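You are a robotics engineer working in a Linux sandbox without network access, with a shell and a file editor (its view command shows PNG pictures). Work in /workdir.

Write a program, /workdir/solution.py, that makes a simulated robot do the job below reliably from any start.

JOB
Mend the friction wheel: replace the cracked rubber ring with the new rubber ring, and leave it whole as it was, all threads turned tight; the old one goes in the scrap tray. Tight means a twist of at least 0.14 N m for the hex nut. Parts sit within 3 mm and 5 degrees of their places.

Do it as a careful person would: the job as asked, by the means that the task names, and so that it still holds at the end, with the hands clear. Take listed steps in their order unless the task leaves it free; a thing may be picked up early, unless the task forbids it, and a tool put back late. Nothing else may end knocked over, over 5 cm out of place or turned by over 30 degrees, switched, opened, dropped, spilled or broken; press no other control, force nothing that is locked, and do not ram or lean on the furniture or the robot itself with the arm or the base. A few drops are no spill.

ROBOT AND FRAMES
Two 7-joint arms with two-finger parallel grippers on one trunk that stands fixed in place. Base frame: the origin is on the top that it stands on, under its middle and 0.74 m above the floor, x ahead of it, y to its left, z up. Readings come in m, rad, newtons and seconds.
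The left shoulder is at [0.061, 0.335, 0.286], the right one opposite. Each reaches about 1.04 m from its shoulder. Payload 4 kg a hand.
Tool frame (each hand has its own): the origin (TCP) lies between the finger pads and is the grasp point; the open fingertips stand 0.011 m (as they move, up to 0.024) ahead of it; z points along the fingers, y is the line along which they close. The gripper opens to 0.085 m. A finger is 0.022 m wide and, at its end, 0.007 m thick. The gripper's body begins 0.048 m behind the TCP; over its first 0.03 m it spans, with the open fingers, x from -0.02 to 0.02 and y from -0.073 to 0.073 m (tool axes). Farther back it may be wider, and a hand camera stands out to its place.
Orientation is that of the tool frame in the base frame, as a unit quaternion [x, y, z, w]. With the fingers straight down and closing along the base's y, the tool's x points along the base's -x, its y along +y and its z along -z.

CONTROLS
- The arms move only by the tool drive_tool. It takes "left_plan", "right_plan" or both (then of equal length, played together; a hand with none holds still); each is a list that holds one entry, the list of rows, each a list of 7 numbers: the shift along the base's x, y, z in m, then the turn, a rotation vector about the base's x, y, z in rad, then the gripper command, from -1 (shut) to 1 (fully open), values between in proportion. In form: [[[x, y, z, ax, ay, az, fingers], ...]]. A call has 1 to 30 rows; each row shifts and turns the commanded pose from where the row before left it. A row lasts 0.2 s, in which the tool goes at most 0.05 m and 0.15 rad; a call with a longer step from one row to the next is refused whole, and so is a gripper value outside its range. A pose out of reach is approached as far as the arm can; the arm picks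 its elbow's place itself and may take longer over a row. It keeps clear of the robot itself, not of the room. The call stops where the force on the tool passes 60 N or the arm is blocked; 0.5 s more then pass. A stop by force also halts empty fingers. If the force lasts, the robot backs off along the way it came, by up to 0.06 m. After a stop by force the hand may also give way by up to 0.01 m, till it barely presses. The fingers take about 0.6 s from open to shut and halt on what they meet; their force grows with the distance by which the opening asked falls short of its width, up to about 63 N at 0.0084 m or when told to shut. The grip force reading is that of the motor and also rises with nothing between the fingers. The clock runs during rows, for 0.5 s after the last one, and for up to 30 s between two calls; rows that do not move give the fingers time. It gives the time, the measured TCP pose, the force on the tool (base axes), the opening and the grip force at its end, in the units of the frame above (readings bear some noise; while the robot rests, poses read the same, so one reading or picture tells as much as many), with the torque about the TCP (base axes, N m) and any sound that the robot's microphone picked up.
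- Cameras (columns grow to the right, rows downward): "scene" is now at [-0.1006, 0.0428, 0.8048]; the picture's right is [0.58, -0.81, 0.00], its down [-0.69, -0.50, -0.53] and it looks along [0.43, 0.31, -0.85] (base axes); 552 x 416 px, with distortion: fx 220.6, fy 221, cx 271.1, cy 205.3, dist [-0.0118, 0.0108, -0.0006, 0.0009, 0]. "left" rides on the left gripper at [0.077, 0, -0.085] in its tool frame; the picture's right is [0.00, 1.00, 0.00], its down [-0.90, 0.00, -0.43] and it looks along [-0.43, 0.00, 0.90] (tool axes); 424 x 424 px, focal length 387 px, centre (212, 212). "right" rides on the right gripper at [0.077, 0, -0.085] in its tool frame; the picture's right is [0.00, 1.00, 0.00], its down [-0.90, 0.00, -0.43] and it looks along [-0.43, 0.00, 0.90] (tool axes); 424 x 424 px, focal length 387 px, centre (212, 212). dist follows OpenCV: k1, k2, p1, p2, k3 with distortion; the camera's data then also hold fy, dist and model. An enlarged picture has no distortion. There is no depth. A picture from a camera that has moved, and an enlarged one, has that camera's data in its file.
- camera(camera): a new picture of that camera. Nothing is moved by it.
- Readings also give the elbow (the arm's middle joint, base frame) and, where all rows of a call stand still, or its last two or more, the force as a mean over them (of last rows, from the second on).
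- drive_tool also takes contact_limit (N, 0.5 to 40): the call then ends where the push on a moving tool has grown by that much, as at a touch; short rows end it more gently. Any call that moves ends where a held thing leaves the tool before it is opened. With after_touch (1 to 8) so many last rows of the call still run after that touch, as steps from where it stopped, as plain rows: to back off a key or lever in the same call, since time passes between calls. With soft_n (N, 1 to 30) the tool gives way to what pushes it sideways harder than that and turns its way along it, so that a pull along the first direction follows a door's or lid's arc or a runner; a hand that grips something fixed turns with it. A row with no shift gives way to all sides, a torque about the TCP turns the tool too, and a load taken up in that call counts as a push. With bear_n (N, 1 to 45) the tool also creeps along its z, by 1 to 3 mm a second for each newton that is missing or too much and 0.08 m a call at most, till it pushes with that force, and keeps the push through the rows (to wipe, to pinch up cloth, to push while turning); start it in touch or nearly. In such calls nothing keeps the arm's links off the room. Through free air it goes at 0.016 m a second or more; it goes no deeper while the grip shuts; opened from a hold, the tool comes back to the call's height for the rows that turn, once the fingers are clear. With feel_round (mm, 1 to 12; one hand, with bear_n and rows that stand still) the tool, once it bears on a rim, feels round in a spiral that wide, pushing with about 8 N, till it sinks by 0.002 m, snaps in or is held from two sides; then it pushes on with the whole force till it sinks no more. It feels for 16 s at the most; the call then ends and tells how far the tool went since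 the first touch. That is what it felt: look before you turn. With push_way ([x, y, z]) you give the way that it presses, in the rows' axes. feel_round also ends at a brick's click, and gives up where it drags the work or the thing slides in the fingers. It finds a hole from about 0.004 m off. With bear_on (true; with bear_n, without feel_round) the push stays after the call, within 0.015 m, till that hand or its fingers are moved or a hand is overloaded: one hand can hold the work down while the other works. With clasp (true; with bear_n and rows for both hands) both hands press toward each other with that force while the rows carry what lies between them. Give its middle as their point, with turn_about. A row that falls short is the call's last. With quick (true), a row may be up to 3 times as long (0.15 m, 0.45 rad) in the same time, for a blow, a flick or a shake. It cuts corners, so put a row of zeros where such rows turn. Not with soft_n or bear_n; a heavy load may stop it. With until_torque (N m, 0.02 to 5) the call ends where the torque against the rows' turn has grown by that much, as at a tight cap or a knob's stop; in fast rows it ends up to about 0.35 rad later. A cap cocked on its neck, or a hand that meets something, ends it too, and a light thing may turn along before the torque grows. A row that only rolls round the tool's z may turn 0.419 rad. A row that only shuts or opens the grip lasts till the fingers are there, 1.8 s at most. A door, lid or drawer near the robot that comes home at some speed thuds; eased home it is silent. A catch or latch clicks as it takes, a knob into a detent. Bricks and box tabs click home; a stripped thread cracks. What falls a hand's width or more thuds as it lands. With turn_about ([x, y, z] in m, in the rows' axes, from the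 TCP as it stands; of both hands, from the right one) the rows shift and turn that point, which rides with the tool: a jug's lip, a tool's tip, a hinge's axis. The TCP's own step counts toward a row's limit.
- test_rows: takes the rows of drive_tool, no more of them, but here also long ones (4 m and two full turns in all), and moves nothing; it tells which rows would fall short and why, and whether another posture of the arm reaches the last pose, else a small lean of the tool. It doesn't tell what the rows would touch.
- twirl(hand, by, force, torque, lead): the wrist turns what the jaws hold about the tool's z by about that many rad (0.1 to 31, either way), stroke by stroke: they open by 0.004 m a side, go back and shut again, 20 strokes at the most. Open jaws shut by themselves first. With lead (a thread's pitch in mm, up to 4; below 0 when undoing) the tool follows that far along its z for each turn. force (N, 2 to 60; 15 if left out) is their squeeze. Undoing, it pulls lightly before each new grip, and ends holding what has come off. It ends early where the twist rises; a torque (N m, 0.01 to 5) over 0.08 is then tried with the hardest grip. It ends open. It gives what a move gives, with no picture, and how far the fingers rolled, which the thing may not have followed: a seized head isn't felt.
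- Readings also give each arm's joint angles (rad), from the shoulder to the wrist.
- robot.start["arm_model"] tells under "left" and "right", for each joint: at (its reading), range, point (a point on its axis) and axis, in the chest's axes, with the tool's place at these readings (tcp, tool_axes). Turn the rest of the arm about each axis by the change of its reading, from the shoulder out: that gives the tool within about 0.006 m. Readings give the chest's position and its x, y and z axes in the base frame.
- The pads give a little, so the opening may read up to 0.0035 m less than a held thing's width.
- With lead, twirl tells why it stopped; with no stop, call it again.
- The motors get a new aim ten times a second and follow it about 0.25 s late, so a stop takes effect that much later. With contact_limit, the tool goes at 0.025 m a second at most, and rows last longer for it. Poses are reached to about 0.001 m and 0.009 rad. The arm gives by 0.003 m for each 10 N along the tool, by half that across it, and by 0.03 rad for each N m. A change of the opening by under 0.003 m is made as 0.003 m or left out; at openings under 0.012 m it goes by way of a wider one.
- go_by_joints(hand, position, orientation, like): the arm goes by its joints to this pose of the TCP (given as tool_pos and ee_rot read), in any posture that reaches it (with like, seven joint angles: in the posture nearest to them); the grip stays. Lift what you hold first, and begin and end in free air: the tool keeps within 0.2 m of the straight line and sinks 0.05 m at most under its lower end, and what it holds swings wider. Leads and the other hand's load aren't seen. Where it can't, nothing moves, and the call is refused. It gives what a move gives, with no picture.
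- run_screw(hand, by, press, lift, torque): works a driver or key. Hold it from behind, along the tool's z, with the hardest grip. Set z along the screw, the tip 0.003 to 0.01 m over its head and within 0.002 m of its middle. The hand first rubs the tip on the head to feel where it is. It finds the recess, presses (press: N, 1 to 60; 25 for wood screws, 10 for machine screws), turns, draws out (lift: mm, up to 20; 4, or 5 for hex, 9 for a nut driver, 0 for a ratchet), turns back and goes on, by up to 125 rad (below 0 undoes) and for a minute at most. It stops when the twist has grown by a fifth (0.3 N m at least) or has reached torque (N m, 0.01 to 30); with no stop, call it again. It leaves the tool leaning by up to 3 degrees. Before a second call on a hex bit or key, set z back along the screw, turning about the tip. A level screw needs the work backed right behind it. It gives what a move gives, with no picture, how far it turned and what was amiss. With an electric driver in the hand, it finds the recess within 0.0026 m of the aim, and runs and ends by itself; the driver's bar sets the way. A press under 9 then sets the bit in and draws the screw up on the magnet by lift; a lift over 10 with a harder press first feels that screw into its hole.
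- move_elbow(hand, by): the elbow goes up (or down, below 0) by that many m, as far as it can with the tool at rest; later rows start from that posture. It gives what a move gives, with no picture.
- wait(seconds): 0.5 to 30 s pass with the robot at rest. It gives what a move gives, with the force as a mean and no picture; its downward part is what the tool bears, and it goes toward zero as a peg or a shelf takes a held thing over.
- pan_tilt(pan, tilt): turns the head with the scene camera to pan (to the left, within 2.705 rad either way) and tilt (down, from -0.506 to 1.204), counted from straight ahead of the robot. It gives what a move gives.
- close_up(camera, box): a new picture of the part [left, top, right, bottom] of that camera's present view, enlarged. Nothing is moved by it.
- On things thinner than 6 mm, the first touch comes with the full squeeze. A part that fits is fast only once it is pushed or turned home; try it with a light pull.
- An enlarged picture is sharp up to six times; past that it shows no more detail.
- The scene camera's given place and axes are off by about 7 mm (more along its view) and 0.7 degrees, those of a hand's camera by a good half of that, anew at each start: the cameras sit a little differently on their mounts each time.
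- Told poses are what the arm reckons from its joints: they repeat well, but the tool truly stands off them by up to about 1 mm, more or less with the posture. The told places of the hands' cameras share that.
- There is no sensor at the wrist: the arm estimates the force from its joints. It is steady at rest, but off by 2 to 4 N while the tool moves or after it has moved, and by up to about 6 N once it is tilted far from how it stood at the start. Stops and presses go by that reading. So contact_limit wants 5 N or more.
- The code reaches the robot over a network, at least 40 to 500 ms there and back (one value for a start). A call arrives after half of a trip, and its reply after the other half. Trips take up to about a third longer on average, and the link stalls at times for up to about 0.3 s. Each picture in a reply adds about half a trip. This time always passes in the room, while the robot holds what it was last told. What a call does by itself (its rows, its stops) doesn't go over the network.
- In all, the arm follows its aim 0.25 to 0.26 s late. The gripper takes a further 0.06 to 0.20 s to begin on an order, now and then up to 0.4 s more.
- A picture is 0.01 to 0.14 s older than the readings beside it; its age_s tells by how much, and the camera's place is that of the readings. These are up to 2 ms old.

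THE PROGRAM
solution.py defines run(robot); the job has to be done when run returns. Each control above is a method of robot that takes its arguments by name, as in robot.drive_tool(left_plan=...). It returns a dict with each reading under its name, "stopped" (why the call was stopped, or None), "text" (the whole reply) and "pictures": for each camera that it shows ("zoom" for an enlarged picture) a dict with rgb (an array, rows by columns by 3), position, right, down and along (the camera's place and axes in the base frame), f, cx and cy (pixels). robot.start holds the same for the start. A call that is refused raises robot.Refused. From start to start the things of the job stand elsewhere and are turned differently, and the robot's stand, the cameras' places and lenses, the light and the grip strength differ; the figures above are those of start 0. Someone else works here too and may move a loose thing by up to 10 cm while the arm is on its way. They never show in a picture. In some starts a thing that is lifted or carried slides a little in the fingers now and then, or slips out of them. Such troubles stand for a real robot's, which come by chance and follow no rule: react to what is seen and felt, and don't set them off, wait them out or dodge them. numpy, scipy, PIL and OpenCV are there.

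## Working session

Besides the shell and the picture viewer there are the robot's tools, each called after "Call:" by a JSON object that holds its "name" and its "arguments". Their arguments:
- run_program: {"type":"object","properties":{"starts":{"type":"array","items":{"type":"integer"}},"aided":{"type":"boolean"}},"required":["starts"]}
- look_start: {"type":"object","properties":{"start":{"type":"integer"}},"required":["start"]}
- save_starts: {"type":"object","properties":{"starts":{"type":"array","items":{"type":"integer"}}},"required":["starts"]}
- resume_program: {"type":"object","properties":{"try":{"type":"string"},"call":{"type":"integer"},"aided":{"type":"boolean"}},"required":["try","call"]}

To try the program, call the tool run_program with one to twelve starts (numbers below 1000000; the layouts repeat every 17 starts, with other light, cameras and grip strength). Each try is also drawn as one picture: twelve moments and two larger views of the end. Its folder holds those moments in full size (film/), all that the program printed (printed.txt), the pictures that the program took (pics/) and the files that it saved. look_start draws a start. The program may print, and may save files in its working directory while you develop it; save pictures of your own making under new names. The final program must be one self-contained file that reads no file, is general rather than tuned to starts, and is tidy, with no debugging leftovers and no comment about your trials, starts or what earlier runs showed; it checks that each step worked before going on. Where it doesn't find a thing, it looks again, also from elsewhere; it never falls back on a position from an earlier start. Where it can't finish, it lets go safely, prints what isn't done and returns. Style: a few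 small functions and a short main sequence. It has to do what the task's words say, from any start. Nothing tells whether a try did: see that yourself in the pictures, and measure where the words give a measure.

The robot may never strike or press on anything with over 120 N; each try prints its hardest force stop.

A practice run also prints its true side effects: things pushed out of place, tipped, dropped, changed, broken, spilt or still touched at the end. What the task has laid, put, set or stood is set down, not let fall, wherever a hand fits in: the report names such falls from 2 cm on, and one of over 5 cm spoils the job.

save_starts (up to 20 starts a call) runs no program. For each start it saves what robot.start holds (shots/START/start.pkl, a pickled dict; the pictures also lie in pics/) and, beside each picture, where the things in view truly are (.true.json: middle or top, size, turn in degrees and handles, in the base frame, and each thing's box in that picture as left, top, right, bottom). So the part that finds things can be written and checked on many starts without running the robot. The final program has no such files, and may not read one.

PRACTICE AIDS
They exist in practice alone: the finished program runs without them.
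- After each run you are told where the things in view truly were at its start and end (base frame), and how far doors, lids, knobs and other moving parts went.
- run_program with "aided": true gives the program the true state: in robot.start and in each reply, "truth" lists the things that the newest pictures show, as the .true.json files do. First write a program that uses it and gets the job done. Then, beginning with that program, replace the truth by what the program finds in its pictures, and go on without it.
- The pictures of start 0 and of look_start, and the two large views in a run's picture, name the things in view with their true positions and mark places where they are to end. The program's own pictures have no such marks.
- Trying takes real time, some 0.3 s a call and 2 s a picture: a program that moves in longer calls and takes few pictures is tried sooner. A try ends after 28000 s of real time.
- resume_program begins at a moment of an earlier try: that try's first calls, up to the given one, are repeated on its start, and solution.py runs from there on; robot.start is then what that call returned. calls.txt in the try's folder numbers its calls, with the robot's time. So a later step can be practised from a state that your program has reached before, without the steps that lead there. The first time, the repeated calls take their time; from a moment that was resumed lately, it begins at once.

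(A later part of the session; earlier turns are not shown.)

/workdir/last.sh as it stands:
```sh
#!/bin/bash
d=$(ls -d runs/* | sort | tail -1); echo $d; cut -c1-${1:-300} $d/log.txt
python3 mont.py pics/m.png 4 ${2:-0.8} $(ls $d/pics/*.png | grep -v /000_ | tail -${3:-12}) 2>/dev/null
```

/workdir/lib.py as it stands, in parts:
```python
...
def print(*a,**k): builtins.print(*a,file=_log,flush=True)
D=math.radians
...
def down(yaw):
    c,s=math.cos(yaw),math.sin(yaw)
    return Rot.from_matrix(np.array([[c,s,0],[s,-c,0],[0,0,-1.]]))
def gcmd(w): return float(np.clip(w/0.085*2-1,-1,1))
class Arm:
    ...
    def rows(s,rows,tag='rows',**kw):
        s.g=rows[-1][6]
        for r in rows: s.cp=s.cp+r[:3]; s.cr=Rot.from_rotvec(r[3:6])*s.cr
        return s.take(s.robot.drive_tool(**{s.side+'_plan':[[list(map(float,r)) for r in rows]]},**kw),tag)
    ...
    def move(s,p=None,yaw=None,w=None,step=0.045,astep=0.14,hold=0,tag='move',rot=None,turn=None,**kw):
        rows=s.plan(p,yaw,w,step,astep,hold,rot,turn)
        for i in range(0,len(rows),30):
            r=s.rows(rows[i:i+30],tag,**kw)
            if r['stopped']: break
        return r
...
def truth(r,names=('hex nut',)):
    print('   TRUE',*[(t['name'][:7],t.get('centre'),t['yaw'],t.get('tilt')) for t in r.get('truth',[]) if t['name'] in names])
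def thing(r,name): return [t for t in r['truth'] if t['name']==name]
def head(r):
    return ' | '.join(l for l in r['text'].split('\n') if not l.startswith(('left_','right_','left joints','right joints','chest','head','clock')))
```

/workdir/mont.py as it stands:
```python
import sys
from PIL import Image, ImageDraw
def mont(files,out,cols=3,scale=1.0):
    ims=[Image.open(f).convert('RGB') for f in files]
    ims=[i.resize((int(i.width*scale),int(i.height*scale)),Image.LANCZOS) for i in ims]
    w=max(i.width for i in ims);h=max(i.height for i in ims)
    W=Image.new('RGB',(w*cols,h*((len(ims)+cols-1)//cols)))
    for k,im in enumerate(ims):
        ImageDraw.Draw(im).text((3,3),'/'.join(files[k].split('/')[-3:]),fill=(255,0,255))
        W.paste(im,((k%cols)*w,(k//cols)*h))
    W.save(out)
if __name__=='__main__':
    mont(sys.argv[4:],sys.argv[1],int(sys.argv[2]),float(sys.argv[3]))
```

```bash
cd /workdir; grep -m6 "^move" runs/010_start2/log.txt | cut -c1-200;  ./last.sh 420 0.8 4 | grep -v "^left_\|^chest\|^right_[tfge][ootre][orc_i]"
```

```text
move t=2.6 p [ 0.2809 -0.2202  0.2507] e [ 0.9 -0.2  0.7] yaw 180.0 tilt 0.1 F [0.8, 0.4, 0.8] Tz -0.04 w 0.0852 gf 0.1 q37 [0.082, 1.988] 
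move t=8.7 p [ 0.2001 -0.3185  0.16  ] e [0.1 1.5 0. ] yaw 0.0 tilt 0.2 F [0.5, 1.4, 0.6] Tz -0.05 w 0.0852 gf 0.0 q37 [0.693, -1.119] 
move t=27.8 p [ 0.188  -0.3193  0.1524] e [23.   0.7 15.4] yaw 0.2 tilt 0.4 F [0.8, 1.1, 1.1] Tz -0.04 w 0.0204 gf 0.1 q37 [0.499, -1.201] 
move t=29.2 p [ 0.1872 -0.319   0.0917] e [22.2  1.  15.7] yaw 0.1 tilt 0.2 F [0.4, -0.1, 0.3] Tz 0.1 w 0.0204 gf 0.0 q37 [0.476, -1.176] 
move t=30.9 p [ 0.1874 -0.3189  0.0916] e [22.4  1.1 15.6] yaw 0.1 tilt 0.2 F [0.5, -0.2, 0.5] Tz 0.1 w 0.0 gf 45.0 q37 [0.476, -1.176] 
move t=33.3 p [ 0.1874 -0.3192  0.0914] e [22.4  0.8 15.4] yaw 11.9 tilt 0.2 F [1.1, 0.3, 1.4] Tz 0.12 w 0.0 gf 44.7 q37 [0.511, -1.368] 
runs/011_start2
move t=1.9 p [ 0.2802 -0.2205  0.25  ] e [ 0.2 -0.5  0. ] yaw 180.0 tilt 0.4 F [0.8, 0.0, 1.9] Tz -0.01 w 0.0852 gf 0.1 q37 [0.082, 1.983] 
move t=7.2 p [ 0.2294 -0.319   0.1601] e [-0.6  1.   0.1] yaw 0.2 tilt 0.3 F [1.6, 1.0, 0.4] Tz 0.18 w 0.0196 gf 0.0 q37 [0.675, -1.101] 
clock: 7.2
right_grasp_force: 0.0
right_joint angles: [-0.407, 0.185, 0.311, 1.471, -0.056, 1.492, -2.424]
right_elbow: [0.131, -0.3672, 0.699]
left joints allow a turn about the tool's z of: [4.363, -2.094]
head pan, tilt: [-0.429, 1.11]
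0.137 [(-120, 0.175), (-90, 0.175), (-60, 0.175), (-30, 0.18), (0, 0.18), (30, 0.18), (60, 0.18), (90, 0.18)] left hand would fall short: row 5, 6, 7, 8, 9, 10, 11, 12, 13 (row 5: the arm would meet the other arm; short by 0.004 m and 0.0 rad; no clear posture reaches the last pose from here)
0.076 [(-120, 0.175), (-90, 0.18), (-60, 0.175), (-30, 0.16), (0, 0.165), (30, 0.17), (60, 0.165), (90, 0.18)] left hand would fall short: row 5, 6, 7, 8, 9, 10, 11, 12, 13 (row 5: the arm would meet the robot's body; short by 0.004 m and 0.0 rad; no clear posture reaches the last pose from here)
move t=13.8 p [ 0.3293 -0.0984  0.1601] e [-0.7  1.6  0.1] yaw -0.0 tilt 0.3 F [1.3, -0.1, 0.0] Tz 0.01 w 0.0196 gf 0.0 q37 [0.707, -0.611] 
move t=17.0 p [ 0.0593 -0.7205  0.3494] e [-0.7 -0.5 -0.6] yaw -89.8 tilt 0.3 F [0.2, 0.8, 1.0] Tz -0.09 w 0.0852 gf 0.0 q37 [-0.309, -0.054] 
[-1.826, 0.204, -0.309, 1.503, 0.058, 1.442, -0.054] [0.0329, -0.409, 0.698]
move t=19.1 p [ 0.2286 -0.3189  0.1596] e [-1.4  1.1 -0.4] yaw 0.0 tilt 0.4 F [0.5, 0.5, 1.3] Tz 0.03 w 0.0196 gf 0.0 q37 [0.668, -1.103] 
0.137 [(-120, 0.19), (-90, 0.175), (-60, 0.175), (-30, 0.165), (0, 0.17), (30, 0.17), (60, 0.16), (90, 0.175)] left hand would fall short: row 6, 7, 8, 9, 10, 11, 12, 13 (row 6: the arm would meet the robot's body; short by 0.007 m and 0.0 rad; no clear posture reaches the last pose from here)
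0.076 [(-120, 0.18), (-90, 0.18), (-60, 0.175), (-30, 0.16), (0, 0.165), (30, 0.17), (60, 0.165), (90, 0.18)] left hand would fall short: row 5, 6, 7, 8, 9, 10, 11, 12, 13 (row 5: the arm would meet the robot's body; short by 0.004 m and 0.0 rad; no clear posture reaches the last pose from here)
move t=26.4 p [ 0.3292 -0.0992  0.1601] e [-0.8  0.8  0.1] yaw 0.0 tilt 0.3 F [1.4, -0.6, 1.1] Tz 0.07 w 0.0196 gf 0.1 q37 [0.726, -0.607] 
move t=29.2 p [ 0.4198 -0.6     0.4489] e [-0.2 -0.  -1.1] yaw -90.1 tilt 0.1 F [0.3, 1.3, 1.2] Tz -0.11 w 0.0852 gf 0.1 q37 [-0.593, -1.098] 
[-0.965, 0.405, -0.593, 0.955, 0.232, 1.838, -1.098] [0.147, -0.467, 0.6741]
move t=31.9 p [ 0.2296 -0.3197  0.161 ] e [-0.4  0.3  1. ] yaw 0.0 tilt 0.2 F [0.5, 1.4, 1.0] Tz 0.01 w 0.0196 gf 0.1 q37 [0.661, -1.105] 
0.137 [(-120, 0.18), (-90, 0.175), (-60, 0.175), (-30, 0.17), (0, 0.17), (30, 0.17), (60, 0.165), (90, 0.175)] left hand would fall short: row 6, 7, 8, 9, 10, 11, 12, 13 (row 6: the arm would meet the robot's body; short by 0.006 m and 0.0 rad; no clear posture reaches the last pose from here)
0.076 [(-120, 0.175), (-90, 0.18), (-60, 0.175), (-30, 0.16), (0, 0.165), (30, 0.17), (60, 0.165), (90, 0.18)] left hand would fall short: row 5, 6, 7, 8, 9, 10, 11, 12, 13 (row 5: the arm would meet the robot's body; short by 0.003 m and 0.0 rad; no clear posture reaches the last pose from here)
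move t=39.2 p [ 0.3291 -0.0995  0.1605] e [-0.9  0.5  0.5] yaw 0.0 tilt 0.2 F [1.2, -0.4, 1.5] Tz 0.06 w 0.0196 gf 0.1 q37 [0.73, -0.606] 
move t=42.2 p [ 0.4436 -0.3823  0.5294] e [ -6.4 -47.3 -20.6] yaw -90.1 tilt 0.3 F [-0.3, 0.7, -0.2] Tz -0.08 w 0.0852 gf 0.2 q37 [-0.012, -1.436] right hand out of reach, approached as far as the arm can: row 6 (row 6: joint 6 at its end (1 is at the shoulder); short by 0.011 m and 0.0 rad)
[-0.145, 0.26, -0.012, 0.827, 0.005, 2.051, -1.436] [0.166, -0.3511, 0.693]
move t=44.9 p [ 0.2297 -0.3196  0.1609] e [-0.3  0.4  0.9] yaw 0.0 tilt 0.2 F [1.9, 0.0, -0.7] Tz 0.08 w 0.0196 gf 0.0 q37 [0.66, -1.105] 
0.137 [(-120, 0.19), (-90, 0.19), (-60, 0.19), (-30, 0.19), (0, 0.19), (30, 0.19), (60, 0.19), (90, 0.19)] left hand would fall short: row 3, 4, 5, 6, 7, 8, 9, 10, 11, 12, 13 (row 3: the arm would meet the other arm; short by 0.018 m and 0.0 rad; no clear posture reaches the last pose from here)
0.076 [(-120, 0.175), (-90, 0.18), (-60, 0.175), (-30, 0.165), (0, 0.175), (30, 0.175), (60, 0.165), (90, 0.18)] left hand would fall short: row 5, 6, 7, 8, 9, 10, 11, 12, 13 (row 5: the arm would meet the robot's body; short by 0.003 m and 0.0 rad; no clear posture reaches the last pose from here)
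```

View /workdir/pics/m.png

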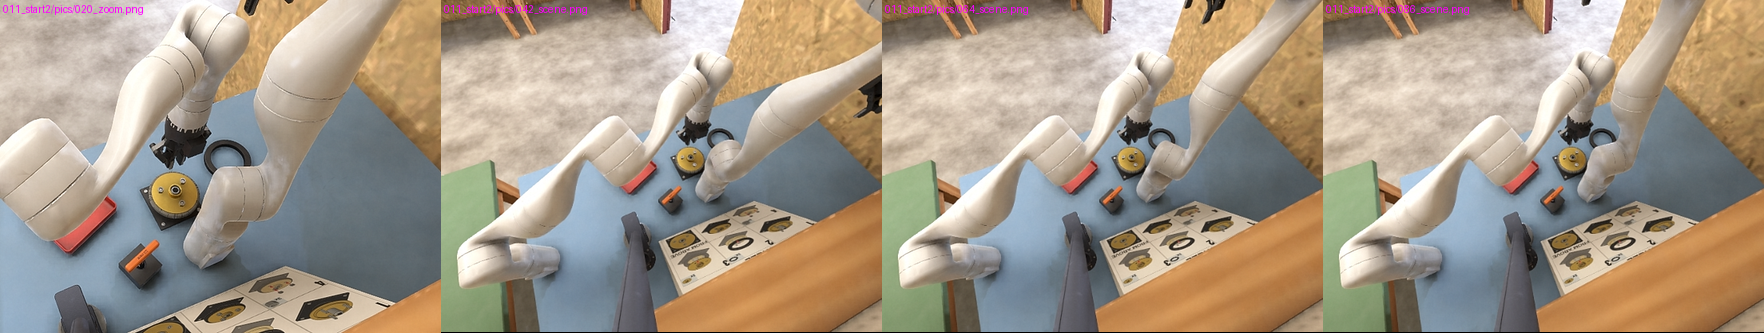

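```bash
cd /workdir; cat > solution.py <<'E'
import sys; sys.path.insert(0,'/workdir')
from lib import *
def run(robot):
    W=np.array(thing(robot.start,'side plate')[0]['centre'])
    A=Arm(robot,'left' if W[1]<0 else 'right'); A.quiet=True
    sg=-1 if W[1]<0 else 1
    A.move([W[0]+0.08,W[1]-0.1*sg,0.25])
    A.move([W[0]+0.02,W[1],0.16],D(30*sg))
    r=robot.camera(camera=A.side)
    n=np.array([W[0]+0.0175,W[1]+sg*0.0303,0])
    A.move(n+[0,0,0.11],D(60*sg),w=0.021,hold=1);A.move(n+[0,0,0.076],hold=1)
    for k in range(7):
        A.move(w=0,hold=2)
        A.quiet=False
        A.move(turn=D(12),astep=0.03,hold=6)
        A.quiet=True
        A.move(w=0.02,hold=1)
        A.move(turn=-D(10))
        r=robot.camera(camera=A.side)
        t=min(thing(r,'hex nut'),key=lambda t:np.linalg.norm((t['centre']-n)[:2])); print('   nut',t['yaw'])
        if t['yaw']>101: break
E
```

```text
(no output)
```

Call:
{"name": "run_program", "arguments": {"starts": [12,6,2,0,4,1], "aided": true}}

```text
start 12: the program ran to its end; ended at 30 s after 20 calls; force stops 0; side effects: none; picture: runs/012_start12/film.png
truly, at the start (base frame, m): new rubber ring middle [0.309, -0.401, 0.007], turned 178.0 degrees; side plate middle [0.2, -0.22, 0.056], turned 90.0 degrees; hex nut middle [0.165, -0.22, 0.055], turned 90.0 degrees; hex nut middle [0.217, -0.25, 0.055], turned 90.0 degrees; hex nut middle [0.217, -0.19, 0.055], turned 90.0 degrees; cracked rubber ring middle [0.2, -0.22, 0.04], turned 90.0 degrees; scrap top [0.288, 0.053, 0.004], turned 115.0 degrees; scrap tray middle [0.288, 0.053, 0.015], turned 115.0 degrees
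truly, at the end (base frame, m): new rubber ring middle [0.309, -0.401, 0.007], turned 178.0 degrees; side plate middle [0.2, -0.22, 0.056], turned 90.0 degrees; hex nut middle [0.165, -0.22, 0.055], turned 91.0 degrees; hex nut middle [0.217, -0.25, 0.055], turned 104.0 degrees; hex nut middle [0.217, -0.19, 0.055], turned 90.0 degrees; cracked rubber ring middle [0.2, -0.22, 0.04], turned 90.0 degrees; socket wrench middle [0.074, -0.117, 0.057], turned 69.0 degrees; wrench stand middle [0.074, -0.117, 0.019], turned 69.0 degrees; scrap tray middle [0.288, 0.053, 0.015], turned 115.0 degrees; leaflet middle [-0.142, -0.261, 0.133], turned 91.0 degrees

start 6: the program ran to its end; ended at 63 s after 40 calls; force stops 0; side effects: none; picture: runs/012_start6/film.png
truly, at the start (base frame, m): new rubber ring middle [0.315, 0.055, 0.007], turned 58.0 degrees; side plate middle [0.15, 0.13, 0.056], turned 90.0 degrees; cracked rubber ring middle [0.15, 0.13, 0.04], turned 90.0 degrees; scrap top [0.234, 0.346, 0.004], turned 86.0 degrees; scrap tray middle [0.234, 0.346, 0.015], turned 86.0 degrees
truly, at the end (base frame, m): new rubber ring middle [0.315, 0.055, 0.007], turned 58.0 degrees; side plate middle [0.15, 0.13, 0.056], turned 90.0 degrees; hex nut middle [0.168, 0.1, 0.055], turned 90.0 degrees; hex nut middle [0.168, 0.16, 0.055], turned 90.0 degrees; cracked rubber ring middle [0.15, 0.13, 0.04], turned 90.0 degrees; scrap top [0.234, 0.346, 0.004], turned 86.0 degrees; socket wrench middle [0.002, 0.2, 0.057], turned 88.0 degrees; wrench stand middle [0.002, 0.2, 0.019], turned 88.0 degrees; scrap tray middle [0.234, 0.346, 0.015], turned 86.0 degrees; leaflet middle [-0.199, 0.149, 0.133], turned 91.0 degrees

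start 2: the program ran to its end; ended at 35 s after 20 calls; force stops 0; side effects: none; picture: runs/012_start2/film.png
truly, at the start (base frame, m): new rubber ring middle [0.248, -0.514, 0.007], turned 108.0 degrees; side plate middle [0.2, -0.32, 0.056], turned 90.0 degrees; cracked rubber ring middle [0.2, -0.32, 0.04], turned 90.0 degrees; scrap top [0.278, -0.074, 0.004], turned 113.0 degrees; scrap tray middle [0.278, -0.074, 0.015], turned 113.0 degrees
truly, at the end (base frame, m): new rubber ring middle [0.248, -0.514, 0.007], turned 108.0 degrees; side plate middle [0.2, -0.32, 0.056], turned 90.0 degrees; hex nut middle [0.217, -0.35, 0.055], turned 104.0 degrees; cracked rubber ring middle [0.2, -0.32, 0.04], turned 90.0 degrees; socket wrench middle [0.075, -0.169, 0.057], turned 109.0 degrees; wrench stand middle [0.075, -0.169, 0.019], turned 109.0 degrees; scrap tray middle [0.278, -0.074, 0.015], turned 113.0 degrees; leaflet middle [-0.147, -0.271, 0.133], turned 88.0 degrees

start 0: the program ran to its end; ended at 40 s after 25 calls; force stops 0; side effects: none; picture: runs/012_start0/film.png
truly, at the start (base frame, m): new rubber ring middle [0.259, 0.083, 0.007], turned 17.0 degrees; side plate middle [0.2, 0.28, 0.056], turned 90.0 degrees; cracked rubber ring middle [0.2, 0.28, 0.04], turned 90.0 degrees; scrap tray middle [0.24, 0.617, 0.015], turned 74.0 degrees; wrench stand middle [0.073, 0.467, 0.019], turned 85.0 degrees
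truly, at the end (base frame, m): new rubber ring middle [0.259, 0.083, 0.007], turned 17.0 degrees; side plate middle [0.2, 0.28, 0.056], turned 90.0 degrees; hex nut middle [0.218, 0.25, 0.055], turned 90.0 degrees; hex nut middle [0.218, 0.31, 0.055], turned 105.0 degrees; cracked rubber ring middle [0.2, 0.28, 0.04], turned 90.0 degrees; wrench stand middle [0.073, 0.467, 0.019], turned 85.0 degrees; scrap tray middle [0.24, 0.617, 0.015], turned 74.0 degrees; leaflet middle [-0.132, 0.357, 0.133], turned 96.0 degrees

start 4: the program ran to its end; ended at 41 s after 25 calls; force stops 0; side effects: none; picture: runs/012_start4/film.png
truly, at the start (base frame, m): new rubber ring middle [0.19, -0.375, 0.007], turned -178.0 degrees; side plate middle [0.2, -0.22, 0.056], turned 90.0 degrees; cracked rubber ring middle [0.2, -0.22, 0.04], turned 90.0 degrees; scrap top [0.302, -0.017, 0.004], turned 93.0 degrees; scrap tray middle [0.302, -0.017, 0.015], turned 93.0 degrees
truly, at the end (base frame, m): new rubber ring middle [0.19, -0.375, 0.007], turned -178.0 degrees; side plate middle [0.2, -0.22, 0.056], turned 90.0 degrees; hex nut middle [0.165, -0.22, 0.055], turned 91.0 degrees; hex nut middle [0.217, -0.25, 0.055], turned 102.0 degrees; cracked rubber ring middle [0.2, -0.22, 0.04], turned 90.0 degrees; socket wrench middle [0.074, -0.152, 0.057], turned 92.0 degrees; wrench stand middle [0.074, -0.152, 0.019], turned 92.0 degrees; scrap tray middle [0.302, -0.017, 0.015], turned 93.0 degrees; leaflet middle [-0.117, -0.291, 0.133], turned 84.0 degrees

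start 1: the program ran to its end; ended at 37 s after 25 calls; force stops 0; side effects: none; picture: runs/012_start1/film.png
truly, at the start (base frame, m): new rubber ring middle [0.243, -0.515, 0.007], turned 154.0 degrees; side plate middle [0.2, -0.27, 0.056], turned 90.0 degrees; cracked rubber ring middle [0.2, -0.27, 0.04], turned 90.0 degrees; scrap top [0.255, -0.07, 0.004], turned 65.0 degrees; scrap tray middle [0.255, -0.07, 0.015], turned 65.0 degrees
truly, at the end (base frame, m): new rubber ring middle [0.243, -0.515, 0.007], turned 154.0 degrees; side plate middle [0.2, -0.27, 0.056], turned 90.0 degrees; hex nut middle [0.165, -0.27, 0.055], turned 91.0 degrees; hex nut middle [0.217, -0.3, 0.055], turned 107.0 degrees; cracked rubber ring middle [0.2, -0.27, 0.04], turned 90.0 degrees; scrap top [0.255, -0.07, 0.004], turned 65.0 degrees; scrap tray middle [0.255, -0.07, 0.015], turned 65.0 degrees; socket wrench middle [0.064, -0.099, 0.057], turned 91.0 degrees; wrench stand middle [0.064, -0.099, 0.019], turned 91.0 degrees; leaflet middle [-0.1, -0.422, 0.133], turned 92.0 degrees
```

```bash
cd /workdir; for d in $(ls -d runs/012*); do echo $d; cat $d/log.txt | sed 's/.*yaw \([-0-9.]*\).*Tz/yaw \1 Tz/; s/q37.*\]//' | paste - - ; done
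```

```text
runs/012_start0
yaw 71.4 Tz -0.45 w 0.014 gf 62.4  	   nut 91.0
yaw 73.3 Tz -0.33 w 0.014 gf 63.0  	   nut 95.0
yaw 75.5 Tz -0.26 w 0.0137 gf 62.0  	   nut 101.0
yaw 77.5 Tz -0.34 w 0.0133 gf 62.7  	   nut 105.0
runs/012_start1
yaw -48.5 Tz -0.3 w 0.014 gf 59.9  	   nut 90.0
yaw -46.7 Tz -0.36 w 0.014 gf 59.9  	   nut 92.0
yaw -44.7 Tz -0.33 w 0.0136 gf 59.8  	   nut 101.0
yaw -42.6 Tz -0.18 w 0.0132 gf 59.8  	   nut 107.0
runs/012_start12
yaw -49.0 Tz -0.66 w 0.0135 gf 62.2  	   nut 95.0
yaw -46.7 Tz -0.44 w 0.0132 gf 62.9  	   nut 100.0
yaw -44.8 Tz -0.39 w 0.0132 gf 62.3  	   nut 104.0
runs/012_start2
yaw -48.8 Tz -0.35 w 0.0136 gf 63.5  	   nut 94.0
yaw -47.0 Tz -0.29 w 0.0136 gf 63.9  	   nut 99.0
yaw -45.0 Tz -0.27 w 0.0133 gf 63.1  	   nut 104.0
runs/012_start4
yaw -48.7 Tz -0.52 w 0.0139 gf 60.1  	   nut 91.0
yaw -46.8 Tz -0.47 w 0.0139 gf 59.4  	   nut 92.0
yaw -44.7 Tz -0.41 w 0.0144 gf 59.6  	   nut 93.0
yaw -42.7 Tz -0.41 w 0.0137 gf 59.4  	   nut 102.0
runs/012_start6
yaw 71.4 Tz -0.4 w 0.0141 gf 53.3  	   nut 90.0
yaw 73.4 Tz -0.3 w 0.0144 gf 53.7  	   nut 90.0
yaw 75.3 Tz -0.29 w 0.0144 gf 53.4  	   nut 90.0
yaw 76.9 Tz -0.46 w 0.0144 gf 53.5  	   nut 90.0
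yaw 79.2 Tz -0.34 w 0.0147 gf 53.9  	   nut 90.0
yaw 81.1 Tz -0.19 w 0.0147 gf 53.4  	   nut 90.0
yaw 83.5 Tz -0.08 w 0.0147 gf 54.2  	   nut 90.0
```

```bash
cd /workdir; cat > solution.py <<'E'
import sys; sys.path.insert(0,'/workdir')
from lib import *
def run(robot):
    W=np.array(thing(robot.start,'side plate')[0]['centre'])
    A=Arm(robot,'left' if W[1]<0 else 'right'); A.quiet=True
    sg=-1 if W[1]<0 else 1
    A.move([W[0]+0.08,W[1]-0.1*sg,0.25])
    A.move([W[0]+0.02,W[1],0.16],D(30*sg))
    O=gcmd(0.02)
    def see(tag):
        r=robot.camera(camera=A.side)
        t=min(thing(r,'hex nut'),key=lambda t:np.linalg.norm((t['centre']-n)[:2])); print(tag,'   nut',t['yaw']); return t['yaw']
    for az,mode in ((60,'slow'),(-60,'quick'),(180,'rock')):
        n=np.array([W[0]+0.035*math.cos(D(az)),W[1]+0.035*math.sin(D(az)),0])
        A.move(n+[0,0,0.11],D(az%180 if az!=-60 else 0),w=0.021,hold=1);A.move(n+[0,0,0.076],hold=1)
        for k in range(4):
            for j in range(3):
                if mode=='slow': rows=[[0]*6+[-1]]*2+[[0,0,0,0,0,0.015,-1]]*12+[[0]*6+[O]]+[[0,0,0,0,0,-0.09,O]]*2; kw={}
                if mode=='quick': rows=[[0]*6+[-1]]*3+[[0,0,0,0,0,0.4,-1]]+[[0]*6+[-1]]*2+[[0]*6+[O]]+[[0,0,0,0,0,-0.4,O]]+[[0]*6+[O]]; kw={}
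                if mode=='rock': rows=[[0]*6+[-1]]*2+[[0,0,0,0,0,0.15,-1],[0]*6+[-1],[0,0,0,0,0,-0.13,-1],[0]*6+[-1]]*5+[[0]*6+[O]]+[[0,0,0,0,0,-0.1,O]]; kw={}
                A.rows(rows,**kw)
            if see(mode)>100: break
        A.move(n+[0,0,0.11])
    A.quiet=False
    A.move(w=0,hold=3)
E
```

```text
(no output)
```

Call:
{"name": "run_program", "arguments": {"starts": [6,23,40,57,74,91], "aided": true}}

```text
start 6: the program ran to its end; ended at 190 s after 60 calls; force stops 0; side effects: none; picture: runs/013_start6/film.png
truly, at the start (base frame, m): new rubber ring middle [0.315, 0.055, 0.007], turned 58.0 degrees; side plate middle [0.15, 0.13, 0.056], turned 90.0 degrees; cracked rubber ring middle [0.15, 0.13, 0.04], turned 90.0 degrees; scrap top [0.234, 0.346, 0.004], turned 86.0 degrees; scrap tray middle [0.234, 0.346, 0.015], turned 86.0 degrees
truly, at the end (base frame, m): new rubber ring middle [0.315, 0.055, 0.007], turned 58.0 degrees; side plate middle [0.15, 0.13, 0.056], turned 90.0 degrees; hex nut middle [0.115, 0.13, 0.055], turned 92.0 degrees; hex nut middle [0.168, 0.1, 0.055], turned 90.0 degrees; hex nut middle [0.168, 0.16, 0.055], turned 91.0 degrees; cracked rubber ring middle [0.15, 0.13, 0.04], turned 90.0 degrees; scrap top [0.234, 0.346, 0.004], turned 86.0 degrees; socket wrench middle [0.002, 0.2, 0.057], turned 88.0 degrees; wrench stand middle [0.002, 0.2, 0.019], turned 88.0 degrees; scrap tray middle [0.234, 0.346, 0.015], turned 86.0 degrees; leaflet middle [-0.199, 0.149, 0.133], turned 91.0 degrees

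start 23: the program ran to its end; ended at 187 s after 60 calls; force stops 0; side effects: none; picture: runs/013_start23/film.png
truly, at the start (base frame, m): new rubber ring middle [0.315, 0.055, 0.007], turned 58.0 degrees; side plate middle [0.15, 0.13, 0.056], turned 90.0 degrees; cracked rubber ring middle [0.15, 0.13, 0.04], turned 90.0 degrees; scrap top [0.234, 0.346, 0.004], turned 86.0 degrees; scrap tray middle [0.234, 0.346, 0.015], turned 86.0 degrees
truly, at the end (base frame, m): new rubber ring middle [0.315, 0.055, 0.007], turned 58.0 degrees; side plate middle [0.15, 0.13, 0.056], turned 90.0 degrees; hex nut middle [0.115, 0.13, 0.055], turned 98.0 degrees; hex nut middle [0.168, 0.1, 0.055], turned 90.0 degrees; hex nut middle [0.168, 0.16, 0.055], turned 95.0 degrees; cracked rubber ring middle [0.15, 0.13, 0.04], turned 90.0 degrees; scrap top [0.234, 0.346, 0.004], turned 86.0 degrees; socket wrench middle [0.002, 0.2, 0.057], turned 88.0 degrees; wrench stand middle [0.002, 0.2, 0.019], turned 88.0 degrees; scrap tray middle [0.234, 0.346, 0.015], turned 86.0 degrees; leaflet middle [-0.199, 0.149, 0.133], turned 91.0 degrees

start 40: the program ran to its end; ended at 200 s after 60 calls; force stops 1, the hardest at 60 N; side effects: none; picture: runs/013_start40/film.png
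truly, at the start (base frame, m): new rubber ring middle [0.315, 0.055, 0.007], turned 58.0 degrees; side plate middle [0.15, 0.13, 0.056], turned 90.0 degrees; cracked rubber ring middle [0.15, 0.13, 0.04], turned 90.0 degrees; scrap top [0.234, 0.346, 0.004], turned 86.0 degrees
truly, at the end (base frame, m): new rubber ring middle [0.315, 0.055, 0.007], turned 58.0 degrees; side plate middle [0.15, 0.13, 0.056], turned 90.0 degrees; hex nut middle [0.115, 0.13, 0.055], turned 98.0 degrees; hex nut middle [0.168, 0.1, 0.055], turned 90.0 degrees; hex nut middle [0.168, 0.16, 0.055], turned 95.0 degrees; cracked rubber ring middle [0.15, 0.13, 0.04], turned 90.0 degrees; scrap top [0.234, 0.346, 0.004], turned 86.0 degrees; socket wrench middle [0.002, 0.2, 0.057], turned 88.0 degrees; wrench stand middle [0.002, 0.2, 0.019], turned 88.0 degrees; scrap tray middle [0.234, 0.346, 0.015], turned 86.0 degrees; leaflet middle [-0.199, 0.149, 0.133], turned 91.0 degrees

start 57: the program ran to its end; ended at 189 s after 60 calls; force stops 0; side effects: none; picture: runs/013_start57/film.png
truly, at the start (base frame, m): new rubber ring middle [0.315, 0.055, 0.007], turned 58.0 degrees; side plate middle [0.15, 0.13, 0.056], turned 90.0 degrees; hex nut middle [0.115, 0.13, 0.055], turned 90.0 degrees; cracked rubber ring middle [0.15, 0.13, 0.04], turned 90.0 degrees; scrap top [0.234, 0.346, 0.004], turned 86.0 degrees; scrap tray middle [0.234, 0.346, 0.015], turned 86.0 degrees
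truly, at the end (base frame, m): new rubber ring middle [0.315, 0.055, 0.007], turned 58.0 degrees; side plate middle [0.15, 0.13, 0.056], turned 90.0 degrees; hex nut middle [0.115, 0.13, 0.055], turned 98.0 degrees; hex nut middle [0.168, 0.1, 0.055], turned 90.0 degrees; hex nut middle [0.168, 0.16, 0.055], turned 92.0 degrees; cracked rubber ring middle [0.15, 0.13, 0.04], turned 90.0 degrees; scrap top [0.234, 0.346, 0.004], turned 86.0 degrees; socket wrench middle [0.002, 0.2, 0.057], turned 88.0 degrees; wrench stand middle [0.002, 0.2, 0.019], turned 88.0 degrees; scrap tray middle [0.234, 0.346, 0.015], turned 86.0 degrees; leaflet middle [-0.199, 0.149, 0.133], turned 91.0 degrees

start 74: the program ran to its end; ended at 186 s after 60 calls; force stops 1, the hardest at 60 N; side effects: none; picture: runs/013_start74/film.png
truly, at the start (base frame, m): new rubber ring middle [0.315, 0.055, 0.007], turned 58.0 degrees; side plate middle [0.15, 0.13, 0.056], turned 90.0 degrees; cracked rubber ring middle [0.15, 0.13, 0.04], turned 90.0 degrees; scrap top [0.234, 0.346, 0.004], turned 86.0 degrees; scrap tray middle [0.234, 0.346, 0.015], turned 86.0 degrees
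truly, at the end (base frame, m): new rubber ring middle [0.315, 0.055, 0.007], turned 58.0 degrees; side plate middle [0.15, 0.13, 0.056], turned 90.0 degrees; hex nut middle [0.115, 0.13, 0.055], turned 99.0 degrees; hex nut middle [0.168, 0.1, 0.055], turned 90.0 degrees; hex nut middle [0.168, 0.16, 0.055], turned 96.0 degrees; cracked rubber ring middle [0.15, 0.13, 0.04], turned 90.0 degrees; scrap top [0.234, 0.346, 0.004], turned 86.0 degrees; socket wrench middle [0.002, 0.2, 0.057], turned 88.0 degrees; wrench stand middle [0.002, 0.2, 0.019], turned 88.0 degrees; scrap tray middle [0.234, 0.346, 0.015], turned 86.0 degrees; leaflet middle [-0.199, 0.149, 0.133], turned 91.0 degrees

start 91: the program ran to its end; ended at 199 s after 60 calls; force stops 0; side effects: none; picture: runs/013_start91/film.png
truly, at the start (base frame, m): new rubber ring middle [0.315, 0.055, 0.007], turned 58.0 degrees; side plate middle [0.15, 0.13, 0.056], turned 90.0 degrees; cracked rubber ring middle [0.15, 0.13, 0.04], turned 90.0 degrees; scrap top [0.234, 0.346, 0.004], turned 86.0 degrees
truly, at the end (base frame, m): new rubber ring middle [0.315, 0.055, 0.007], turned 58.0 degrees; side plate middle [0.15, 0.13, 0.056], turned 90.0 degrees; hex nut middle [0.115, 0.13, 0.055], turned 93.0 degrees; hex nut middle [0.167, 0.1, 0.055], turned 90.0 degrees; hex nut middle [0.168, 0.16, 0.055], turned 91.0 degrees; cracked rubber ring middle [0.15, 0.13, 0.04], turned 90.0 degrees; scrap top [0.234, 0.346, 0.004], turned 86.0 degrees; socket wrench middle [0.002, 0.2, 0.057], turned 88.0 degrees; wrench stand middle [0.002, 0.2, 0.019], turned 88.0 degrees; scrap tray middle [0.234, 0.346, 0.015], turned 86.0 degrees; leaflet middle [-0.199, 0.149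, 0.133], turned 91.0 degrees
```

```bash
cd /workdir; for d in $(ls -d runs/013*); do echo $d; cat $d/log.txt | sed 's/.*yaw \([-0-9.]*\).*Tz/yaw \1 Tz/; s/q37.*\]//' | paste -s; done
```

```text
runs/013_start23
slow    nut 94.0	slow    nut 95.0	slow    nut 95.0	slow    nut 95.0	yaw 22.8 Tz -0.1 w 0.0 gf 52.5  stopped in row 6 (right hand): the held thing left the tool; the commanded pose is now the measured one	quick    nut 90.0	quick    nut 90.0	quick    nut 90.0	quick    nut 90.0	rock    nut 99.0	rock    nut 99.0	rock    nut 99.0	rock    nut 98.0	yaw -0.2 Tz 0.07 w 0.0 gf 51.7  
runs/013_start40
slow    nut 91.0	slow    nut 94.0	slow    nut 95.0	slow    nut 95.0	yaw 0.3 Tz 0.15 w 0.0202 gf 0.0  stops so far: 1, the hardest at 60 N | stopped in row 2 (right hand): the force on the tool passed its limit at 60 N (the readings are from after the stop); the commanded pose is now the measured one	yaw 23.3 Tz -0.01 w 0.0 gf 52.2  stops so far: 1, the hardest at 60 N | stopped in row 5 (right hand): the held thing left the tool; the commanded pose is now the measured one	yaw 46.4 Tz 0.16 w 0.0 gf 48.0  stops so far: 1, the hardest at 60 N | stopped in row 5 (right hand): the held thing left the tool; the commanded pose is now the measured one	yaw 46.7 Tz 0.09 w 0.0202 gf 0.2  stops so far: 1, the hardest at 60 N	quick    nut 90.0	yaw 46.5 Tz -0.03 w 0.0202 gf 0.1  stops so far: 1, the hardest at 60 N	yaw 46.5 Tz 0.0 w 0.0202 gf 0.1  stops so far: 1, the hardest at 60 N	yaw 46.4 Tz 0.12 w 0.0202 gf 0.0  stops so far: 1, the hardest at 60 N	quick    nut 90.0	yaw 46.3 Tz 0.08 w 0.0202 gf 0.0  stops so far: 1, the hardest at 60 N	yaw 46.3 Tz 0.03 w 0.0202 gf 0.0  stops so far: 1, the hardest at 60 N	yaw 46.6 Tz 0.05 w 0.0202 gf 0.1  stops so far: 1, the hardest at 60 N	quick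    nut 90.0	yaw 46.4 Tz 0.03 w 0.0202 gf 0.1  stops so far: 1, the hardest at 60 N	yaw 46.7 Tz 0.11 w 0.0202 gf 0.0  stops so far: 1, the hardest at 60 N	yaw 46.5 Tz 0.01 w 0.0202 gf 0.0  stops so far: 1, the hardest at 60 N	quick    nut 90.0	yaw 46.6 Tz 0.03 w 0.0202 gf 0.1  stops so far: 1, the hardest at 60 N	yaw 0.0 Tz -0.01 w 0.0202 gf 0.2  stops so far: 1, the hardest at 60 N	yaw 0.1 Tz 0.05 w 0.0202 gf 0.1  stops so far: 1, the hardest at 60 N	yaw 0.0 Tz 0.1 w 0.0202 gf 0.0  stops so far: 1, the hardest at 60 N	yaw 0.1 Tz -0.03 w 0.0202 gf 0.0  stops so far: 1, the hardest at 60 N	yaw -0.3 Tz 0.1 w 0.0202 gf 0.1  stops so far: 1, the hardest at 60 N	rock    nut 99.0	yaw 0.0 Tz -0.04 w 0.0202 gf 0.1  stops so far: 1, the hardest at 60 N	yaw 0.1 Tz -0.08 w 0.0202 gf 0.1  stops so far: 1, the hardest at 60 N	yaw -0.1 Tz 0.03 w 0.0202 gf 0.0  stops so far: 1, the hardest at 60 N	rock    nut 99.0	yaw -0.3 Tz 0.03 w 0.0202 gf 0.1  stops so far: 1, the hardest at 60 N	yaw -0.5 Tz -0.01 w 0.0202 gf 0.0  stops so far: 1, the hardest at 60 N	yaw -0.1 Tz 0.05 w 0.0202 gf 0.0  stops so far: 1, the hardest at 60 N	rock    nut 98.0	yaw -0.5 Tz 0.06 w 0.0202 gf 0.0  stops so far: 1, the hardest at 60 N	yaw -0.1 Tz 0.01 w 0.0202 gf 0.1  stops so far: 1, the hardest at 60 N	yaw -0.2 Tz 0.04 w 0.0202 gf 0.0  stops so far: 1, the hardest at 60 N	rock    nut 98.0	yaw -0.1 Tz 0.06 w 0.0202 gf 0.1  stops so far: 1, the hardest at 60 N	yaw -0.5 Tz 0.07 w 0.0 gf 48.4  stops so far: 1, the hardest at 60 N
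runs/013_start57
slow    nut 91.0	slow    nut 91.0	slow    nut 91.0	slow    nut 92.0	yaw 23.2 Tz 0.04 w 0.0 gf 40.4  stopped in row 6 (right hand): the held thing left the tool; the commanded pose is now the measured one	quick    nut 90.0	quick    nut 90.0	quick    nut 90.0	quick    nut 90.0	rock    nut 91.0	rock    nut 98.0	rock    nut 98.0	rock    nut 98.0	yaw -0.3 Tz -0.14 w 0.0 gf 43.2  
runs/013_start6
slow    nut 90.0	slow    nut 90.0	slow    nut 91.0	slow    nut 91.0	yaw 23.0 Tz 0.16 w 0.0 gf 38.8  stopped in row 5 (right hand): the held thing left the tool; the commanded pose is now the measured one	quick    nut 90.0	quick    nut 90.0	quick    nut 90.0	quick    nut 90.0	rock    nut 90.0	rock    nut 91.0	rock    nut 92.0	rock    nut 92.0	yaw -0.3 Tz 0.04 w 0.0 gf 39.4  
runs/013_start74
slow    nut 95.0	slow    nut 95.0	slow    nut 95.0	slow    nut 96.0	yaw 12.9 Tz -0.03 w 0.0 gf 54.9  stops so far: 1, the hardest at 60 N | stopped in row 5 (right hand): the force on the tool passed its limit at 60 N (the readings are from after the stop); the commanded pose is now the measured one	yaw 35.9 Tz -0.06 w 0.0 gf 49.9  stops so far: 1, the hardest at 60 N | stopped in row 5 (right hand): the held thing left the tool; the commanded pose is now the measured one	yaw 35.7 Tz 0.0 w 0.02 gf 0.1  stops so far: 1, the hardest at 60 N	quick    nut 90.0	yaw 35.7 Tz -0.1 w 0.02 gf 0.0  stops so far: 1, the hardest at 60 N	yaw 35.9 Tz -0.13 w 0.02 gf 0.0  stops so far: 1, the hardest at 60 N	yaw 35.7 Tz -0.14 w 0.02 gf 0.2  stops so far: 1, the hardest at 60 N	quick    nut 90.0	yaw 35.6 Tz 0.02 w 0.02 gf 0.1  stops so far: 1, the hardest at 60 N	yaw 36.0 Tz -0.05 w 0.0195 gf 0.0  stops so far: 1, the hardest at 60 N	yaw 36.0 Tz 0.05 w 0.02 gf 0.0  stops so far: 1, the hardest at 60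 N	quick    nut 90.0	yaw 35.9 Tz -0.06 w 0.02 gf 0.1  stops so far: 1, the hardest at 60 N	yaw 35.9 Tz -0.01 w 0.02 gf 0.0  stops so far: 1, the hardest at 60 N	yaw 36.0 Tz -0.03 w 0.02 gf 0.0  stops so far: 1, the hardest at 60 N	quick    nut 90.0	yaw 36.1 Tz -0.12 w 0.02 gf 0.0  stops so far: 1, the hardest at 60 N	yaw 0.1 Tz -0.06 w 0.02 gf 0.1  stops so far: 1, the hardest at 60 N	yaw 0.1 Tz 0.04 w 0.02 gf 0.0  stops so far: 1, the hardest at 60 N	yaw -0.1 Tz -0.08 w 0.02 gf 0.1  stops so far: 1, the hardest at 60 N	yaw -0.1 Tz -0.04 w 0.02 gf 0.1  stops so far: 1, the hardest at 60 N	yaw -0.1 Tz -0.05 w 0.02 gf 0.1  stops so far: 1, the hardest at 60 N	rock    nut 99.0	yaw -0.2 Tz 0.02 w 0.02 gf 0.1  stops so far: 1, the hardest at 60 N	yaw -0.3 Tz -0.06 w 0.02 gf 0.1  stops so far: 1, the hardest at 60 N	yaw -0.1 Tz -0.05 w 0.02 gf 0.1  stops so far: 1, the hardest at 60 N	rock    nut 99.0	yaw -0.1 Tz -0.13 w 0.02 gf 0.1  stops so far: 1, the hardest at 60 N	yaw -0.1 Tz -0.17 w 0.02 gf 0.0  stops so far: 1, the hardest at 60 N	yaw -0.2 Tz 0.0 w 0.02 gf 0.1  stops so far: 1, the hardest at 60 N	rock    nut 98.0	yaw -0.5 Tz -0.14 w 0.02 gf 0.1  stops so far: 1, the hardest at 60 N	yaw -0.3 Tz -0.03 w 0.02 gf 0.2  stops so far: 1, the hardest at 60 N	yaw -0.5 Tz -0.12 w 0.02 gf 0.0  stops so far: 1, the hardest at 60 N	rock    nut 99.0	yaw -0.3 Tz -0.26 w 0.02 gf 0.0  stops so far: 1, the hardest at 60 N	yaw -0.3 Tz -0.23 w 0.0 gf 50.7  stops so far: 1, the hardest at 60 N
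runs/013_start91
slow    nut 90.0	slow    nut 90.0	slow    nut 91.0	slow    nut 91.0	yaw 23.0 Tz 0.06 w 0.0 gf 43.3  stopped in row 6 (right hand): the held thing left the tool; the commanded pose is now the measured one	quick    nut 90.0	quick    nut 90.0	quick    nut 90.0	quick    nut 90.0	rock    nut 91.0	rock    nut 91.0	rock    nut 92.0	rock    nut 93.0	yaw -0.5 Tz 0.05 w 0.0 gf 39.8  
```

```bash
cd /workdir; sed -i "s/'chest','head','clock'))/'chest','head','clock','stops so far'))/" lib.py; cat > solution.py <<'E'
import sys; sys.path.insert(0,'/workdir')
from lib import *
def run(robot):
    W=np.array(thing(robot.start,'side plate')[0]['centre'])
    A=Arm(robot,'left' if W[1]<0 else 'right'); A.quiet=True
    sg=-1 if W[1]<0 else 1
    A.move([W[0]+0.08,W[1]-0.1*sg,0.25])
    A.move([W[0]+0.02,W[1],0.16],D(30*sg))
    O=gcmd(0.02)
    def see(tag):
        r=robot.camera(camera=A.side)
        t=min(thing(r,'hex nut'),key=lambda t:np.linalg.norm((t['centre']-n)[:2])); print(tag,'   nut',t['yaw']); return t['yaw']
    for az,yaw,a in ((60,60,0.2),(-60,120,0.3),(180,0,0.41)):
        n=np.array([W[0]+0.035*math.cos(D(az)),W[1]+0.035*math.sin(D(az)),0])
        A.move(n+[0,0,0.11],D(yaw),w=0.021,hold=1);A.move(n+[0,0,0.076],hold=1)
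        for k in range(4):
            for j in range(2):
                rows=[[0]*6+[-1]]*2+[[0,0,0,0,0,a,-1]]+[[0]*6+[-1]]*2+[[0]*6+[O]]+[[0,0,0,0,0,-a,O]]+[[0]*6+[O]]; kw={}
                A.rows(rows,**kw)
            y=see(a)
            if y>100: break
            A.move(yaw=D(yaw+y-90))
        A.move(n+[0,0,0.11])
E
```

```text
(no output)
```

Call:
{"name": "run_program", "arguments": {"starts": [6,91], "aided": true}}

```text
start 6: the program ran to its end; ended at 104 s after 59 calls; force stops 0; side effects: none; picture: runs/014_start6/film.png
truly, at the start (base frame, m): new rubber ring middle [0.315, 0.055, 0.007], turned 58.0 degrees; side plate middle [0.15, 0.13, 0.056], turned 90.0 degrees; cracked rubber ring middle [0.15, 0.13, 0.04], turned 90.0 degrees; scrap top [0.234, 0.346, 0.004], turned 86.0 degrees; scrap tray middle [0.234, 0.346, 0.015], turned 86.0 degrees
truly, at the end (base frame, m): side plate middle [0.15, 0.13, 0.056], turned 90.0 degrees; hex nut middle [0.115, 0.13, 0.055], turned 90.0 degrees; hex nut middle [0.168, 0.1, 0.055], turned 91.0 degrees; hex nut middle [0.168, 0.16, 0.055], turned 91.0 degrees; cracked rubber ring middle [0.15, 0.13, 0.04], turned 90.0 degrees; scrap top [0.234, 0.346, 0.004], turned 86.0 degrees; socket wrench middle [0.002, 0.2, 0.057], turned 88.0 degrees; wrench stand middle [0.002, 0.2, 0.019], turned 88.0 degrees; scrap tray middle [0.234, 0.346, 0.015], turned 86.0 degrees; leaflet middle [-0.199, 0.149, 0.133], turned 91.0 degrees

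start 91: the program ran to its end; ended at 113 s after 59 calls; force stops 0; side effects: none; picture: runs/014_start91/film.png
truly, at the start (base frame, m): new rubber ring middle [0.315, 0.055, 0.007], turned 58.0 degrees; side plate middle [0.15, 0.13, 0.056], turned 90.0 degrees; cracked rubber ring middle [0.15, 0.13, 0.04], turned 90.0 degrees; scrap top [0.234, 0.346, 0.004], turned 86.0 degrees
truly, at the end (base frame, m): side plate middle [0.15, 0.13, 0.056], turned 90.0 degrees; hex nut middle [0.115, 0.13, 0.055], turned 90.0 degrees; hex nut middle [0.167, 0.1, 0.055], turned 91.0 degrees; hex nut middle [0.168, 0.16, 0.055], turned 91.0 degrees; cracked rubber ring middle [0.15, 0.13, 0.04], turned 90.0 degrees; scrap top [0.234, 0.346, 0.004], turned 86.0 degrees; socket wrench middle [0.002, 0.2, 0.057], turned 88.0 degrees; wrench stand middle [0.002, 0.2, 0.019], turned 88.0 degrees; scrap tray middle [0.234, 0.346, 0.015], turned 86.0 degrees; leaflet middle [-0.199, 0.149, 0.133], turned 91.0 degrees
```

```bash
cd /workdir; for d in $(ls -d runs/014*); do echo $d; cat $d/log.txt | sed 's/.*yaw \([-0-9.]*\).*Tz/yaw \1 Tz/; s/q37.*\]//' | paste -s | cut -c1-900; done; grep -l "wrench" shots/*/pics/*.true.json | wc -l
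```

```text
runs/014_start6
0.2    nut 90.0	0.2    nut 90.0	0.2    nut 90.0	0.2    nut 91.0	0.3    nut 90.0	0.3    nut 90.0	0.3    nut 90.0	0.3    nut 91.0	0.41    nut 90.0	0.41    nut 90.0	0.41    nut 90.0	0.41    nut 90.0
runs/014_start91
0.2    nut 90.0	0.2    nut 90.0	0.2    nut 91.0	0.2    nut 91.0	0.3    nut 90.0	0.3    nut 91.0	0.3    nut 91.0	0.3    nut 91.0	0.41    nut 90.0	0.41    nut 90.0	0.41    nut 90.0	0.41    nut 90.0
15
```

```bash
cd /workdir; cat >> lib.py <<'E'
def pose(yaw,lean=0.0): return Rot.from_rotvec([0,0,yaw])*Rot.from_rotvec([0,lean,0])*down(0)
def stroke(A,a,dz,S,O,back=True,lead_in=0.0):
    n=math.ceil(abs(a)/0.36); z=[0]*6
    rows=[z+[S]]+[[0,0,0,0,0,a/n,S]]*n+[[0,0,dz,0,0,0,S]]+[z+[S]]
    if back: rows+=[z+[O]]+[[0,0,0,0,0,-a/n,O]]*n+[z+[O]]
    return rows
E
cat > solution.py <<'E'
import sys; sys.path.insert(0,'/workdir')
from lib import *
ALL=('hex nut','side plate','cracked rubber ring','new rubber ring')
def run(robot):
    W=np.array([0.2,-0.22,0]); A=Arm(robot,'left'); A.quiet=True
    A.move([0.28,-0.12,0.25])
    for yaw,z in ((-100,0.12),(-40,0.10),(20,0.12),(60,0.10)):
        A.move(W+[0,0,z],D(yaw),hold=1); robot.camera(camera='left')
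    O,S=gcmd(0.019),gcmd(0.009)
    for i,(az,yaw) in enumerate(((60,60),(-60,-60),(180,0))):
        n=W+0.035*np.array([math.cos(D(az)),math.sin(D(az)),0])
        A.move(n+[0,0,0.10],D(yaw),w=0.02,hold=1);A.move(n+[0,0,0.076],hold=1)
        for k in range(5):
            A.move(w=0,hold=1); A.move(turn=D(12),astep=0.04,hold=3); w=A.r['left_gripper_width']
            A.move(w=0.02); A.move(turn=-D(8))
            print('break',w)
            if w<0.0134: break
        A.move(w=0,hold=1);A.move(yaw=D(yaw+30),hold=2); print(A.r['left_gripper_width']); A.move(w=0.019); A.move(yaw=D(yaw-30),hold=1)
        t0=A.r['clock']
        for k in range(17): A.rows(stroke(A,D(60),0.00125/6,S,O)*2)
        print('time',A.r['clock']-t0)
        for k in range(6):
            A.rows(stroke(A,D(60),0.00125/6,S,O,back=False)); p=A.cp.copy()
            A.quiet=False
            r=A.move(p+[0,0,0.006],step=0.002,contact_limit=7,tag='pull%d'%k); A.quiet=True
            truth(robot.camera(camera='left'))
            if not r['stopped']: break
            A.move(p,hold=1); A.move(w=0.019); A.move(turn=-D(60),astep=0.36,hold=1)
        A.move(A.cp+[0,0,0.01])
        spot=np.array([0.34-0.045*i,-0.11,0])
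        A.move(spot+[0,0,0.1],0); robot.camera(camera='left'); A.move(spot+[0,0,0.035]); A.quiet=False
        A.move(spot+[0,0,0.02],step=0.003,contact_limit=7,tag='set'); A.quiet=True
        A.move(w=0.03,hold=1); A.move(spot+[0,0,0.1]); truth(robot.camera(camera='left'))
    A.move(W+[0,0,0.11],0,w=0.045,hold=1); robot.camera(camera='left')
    A.move(W+[0,0,0.075],hold=1); A.quiet=False
    A.move(w=0.02,hold=2); robot.camera(camera='left')
    A.move(W+[0,0,0.11],step=0.004,contact_limit=15); truth(robot.camera(camera='left'),ALL)
    spot=np.array([0.345,-0.22,0])
    A.move(spot+[0,0,0.11]); A.move(spot+[0,0,0.04]); A.move(spot+[0,0,0.02],step=0.003,contact_limit=7,tag='set')
    A.move(w=0.05,hold=1); A.move(spot+[0,0,0.12],w=0.085); truth(robot.camera(camera='left'),ALL)
    A.move(W+[0,0,0.12]); truth(robot.camera(camera='left'),ALL)
    A.move(W+[0.045,0,0.065],rot=pose(0,0.6)); robot.camera(camera='left')
    A.move(W+[0,0,0.12],rot=pose(0))
E
```

```text
(no output)
```

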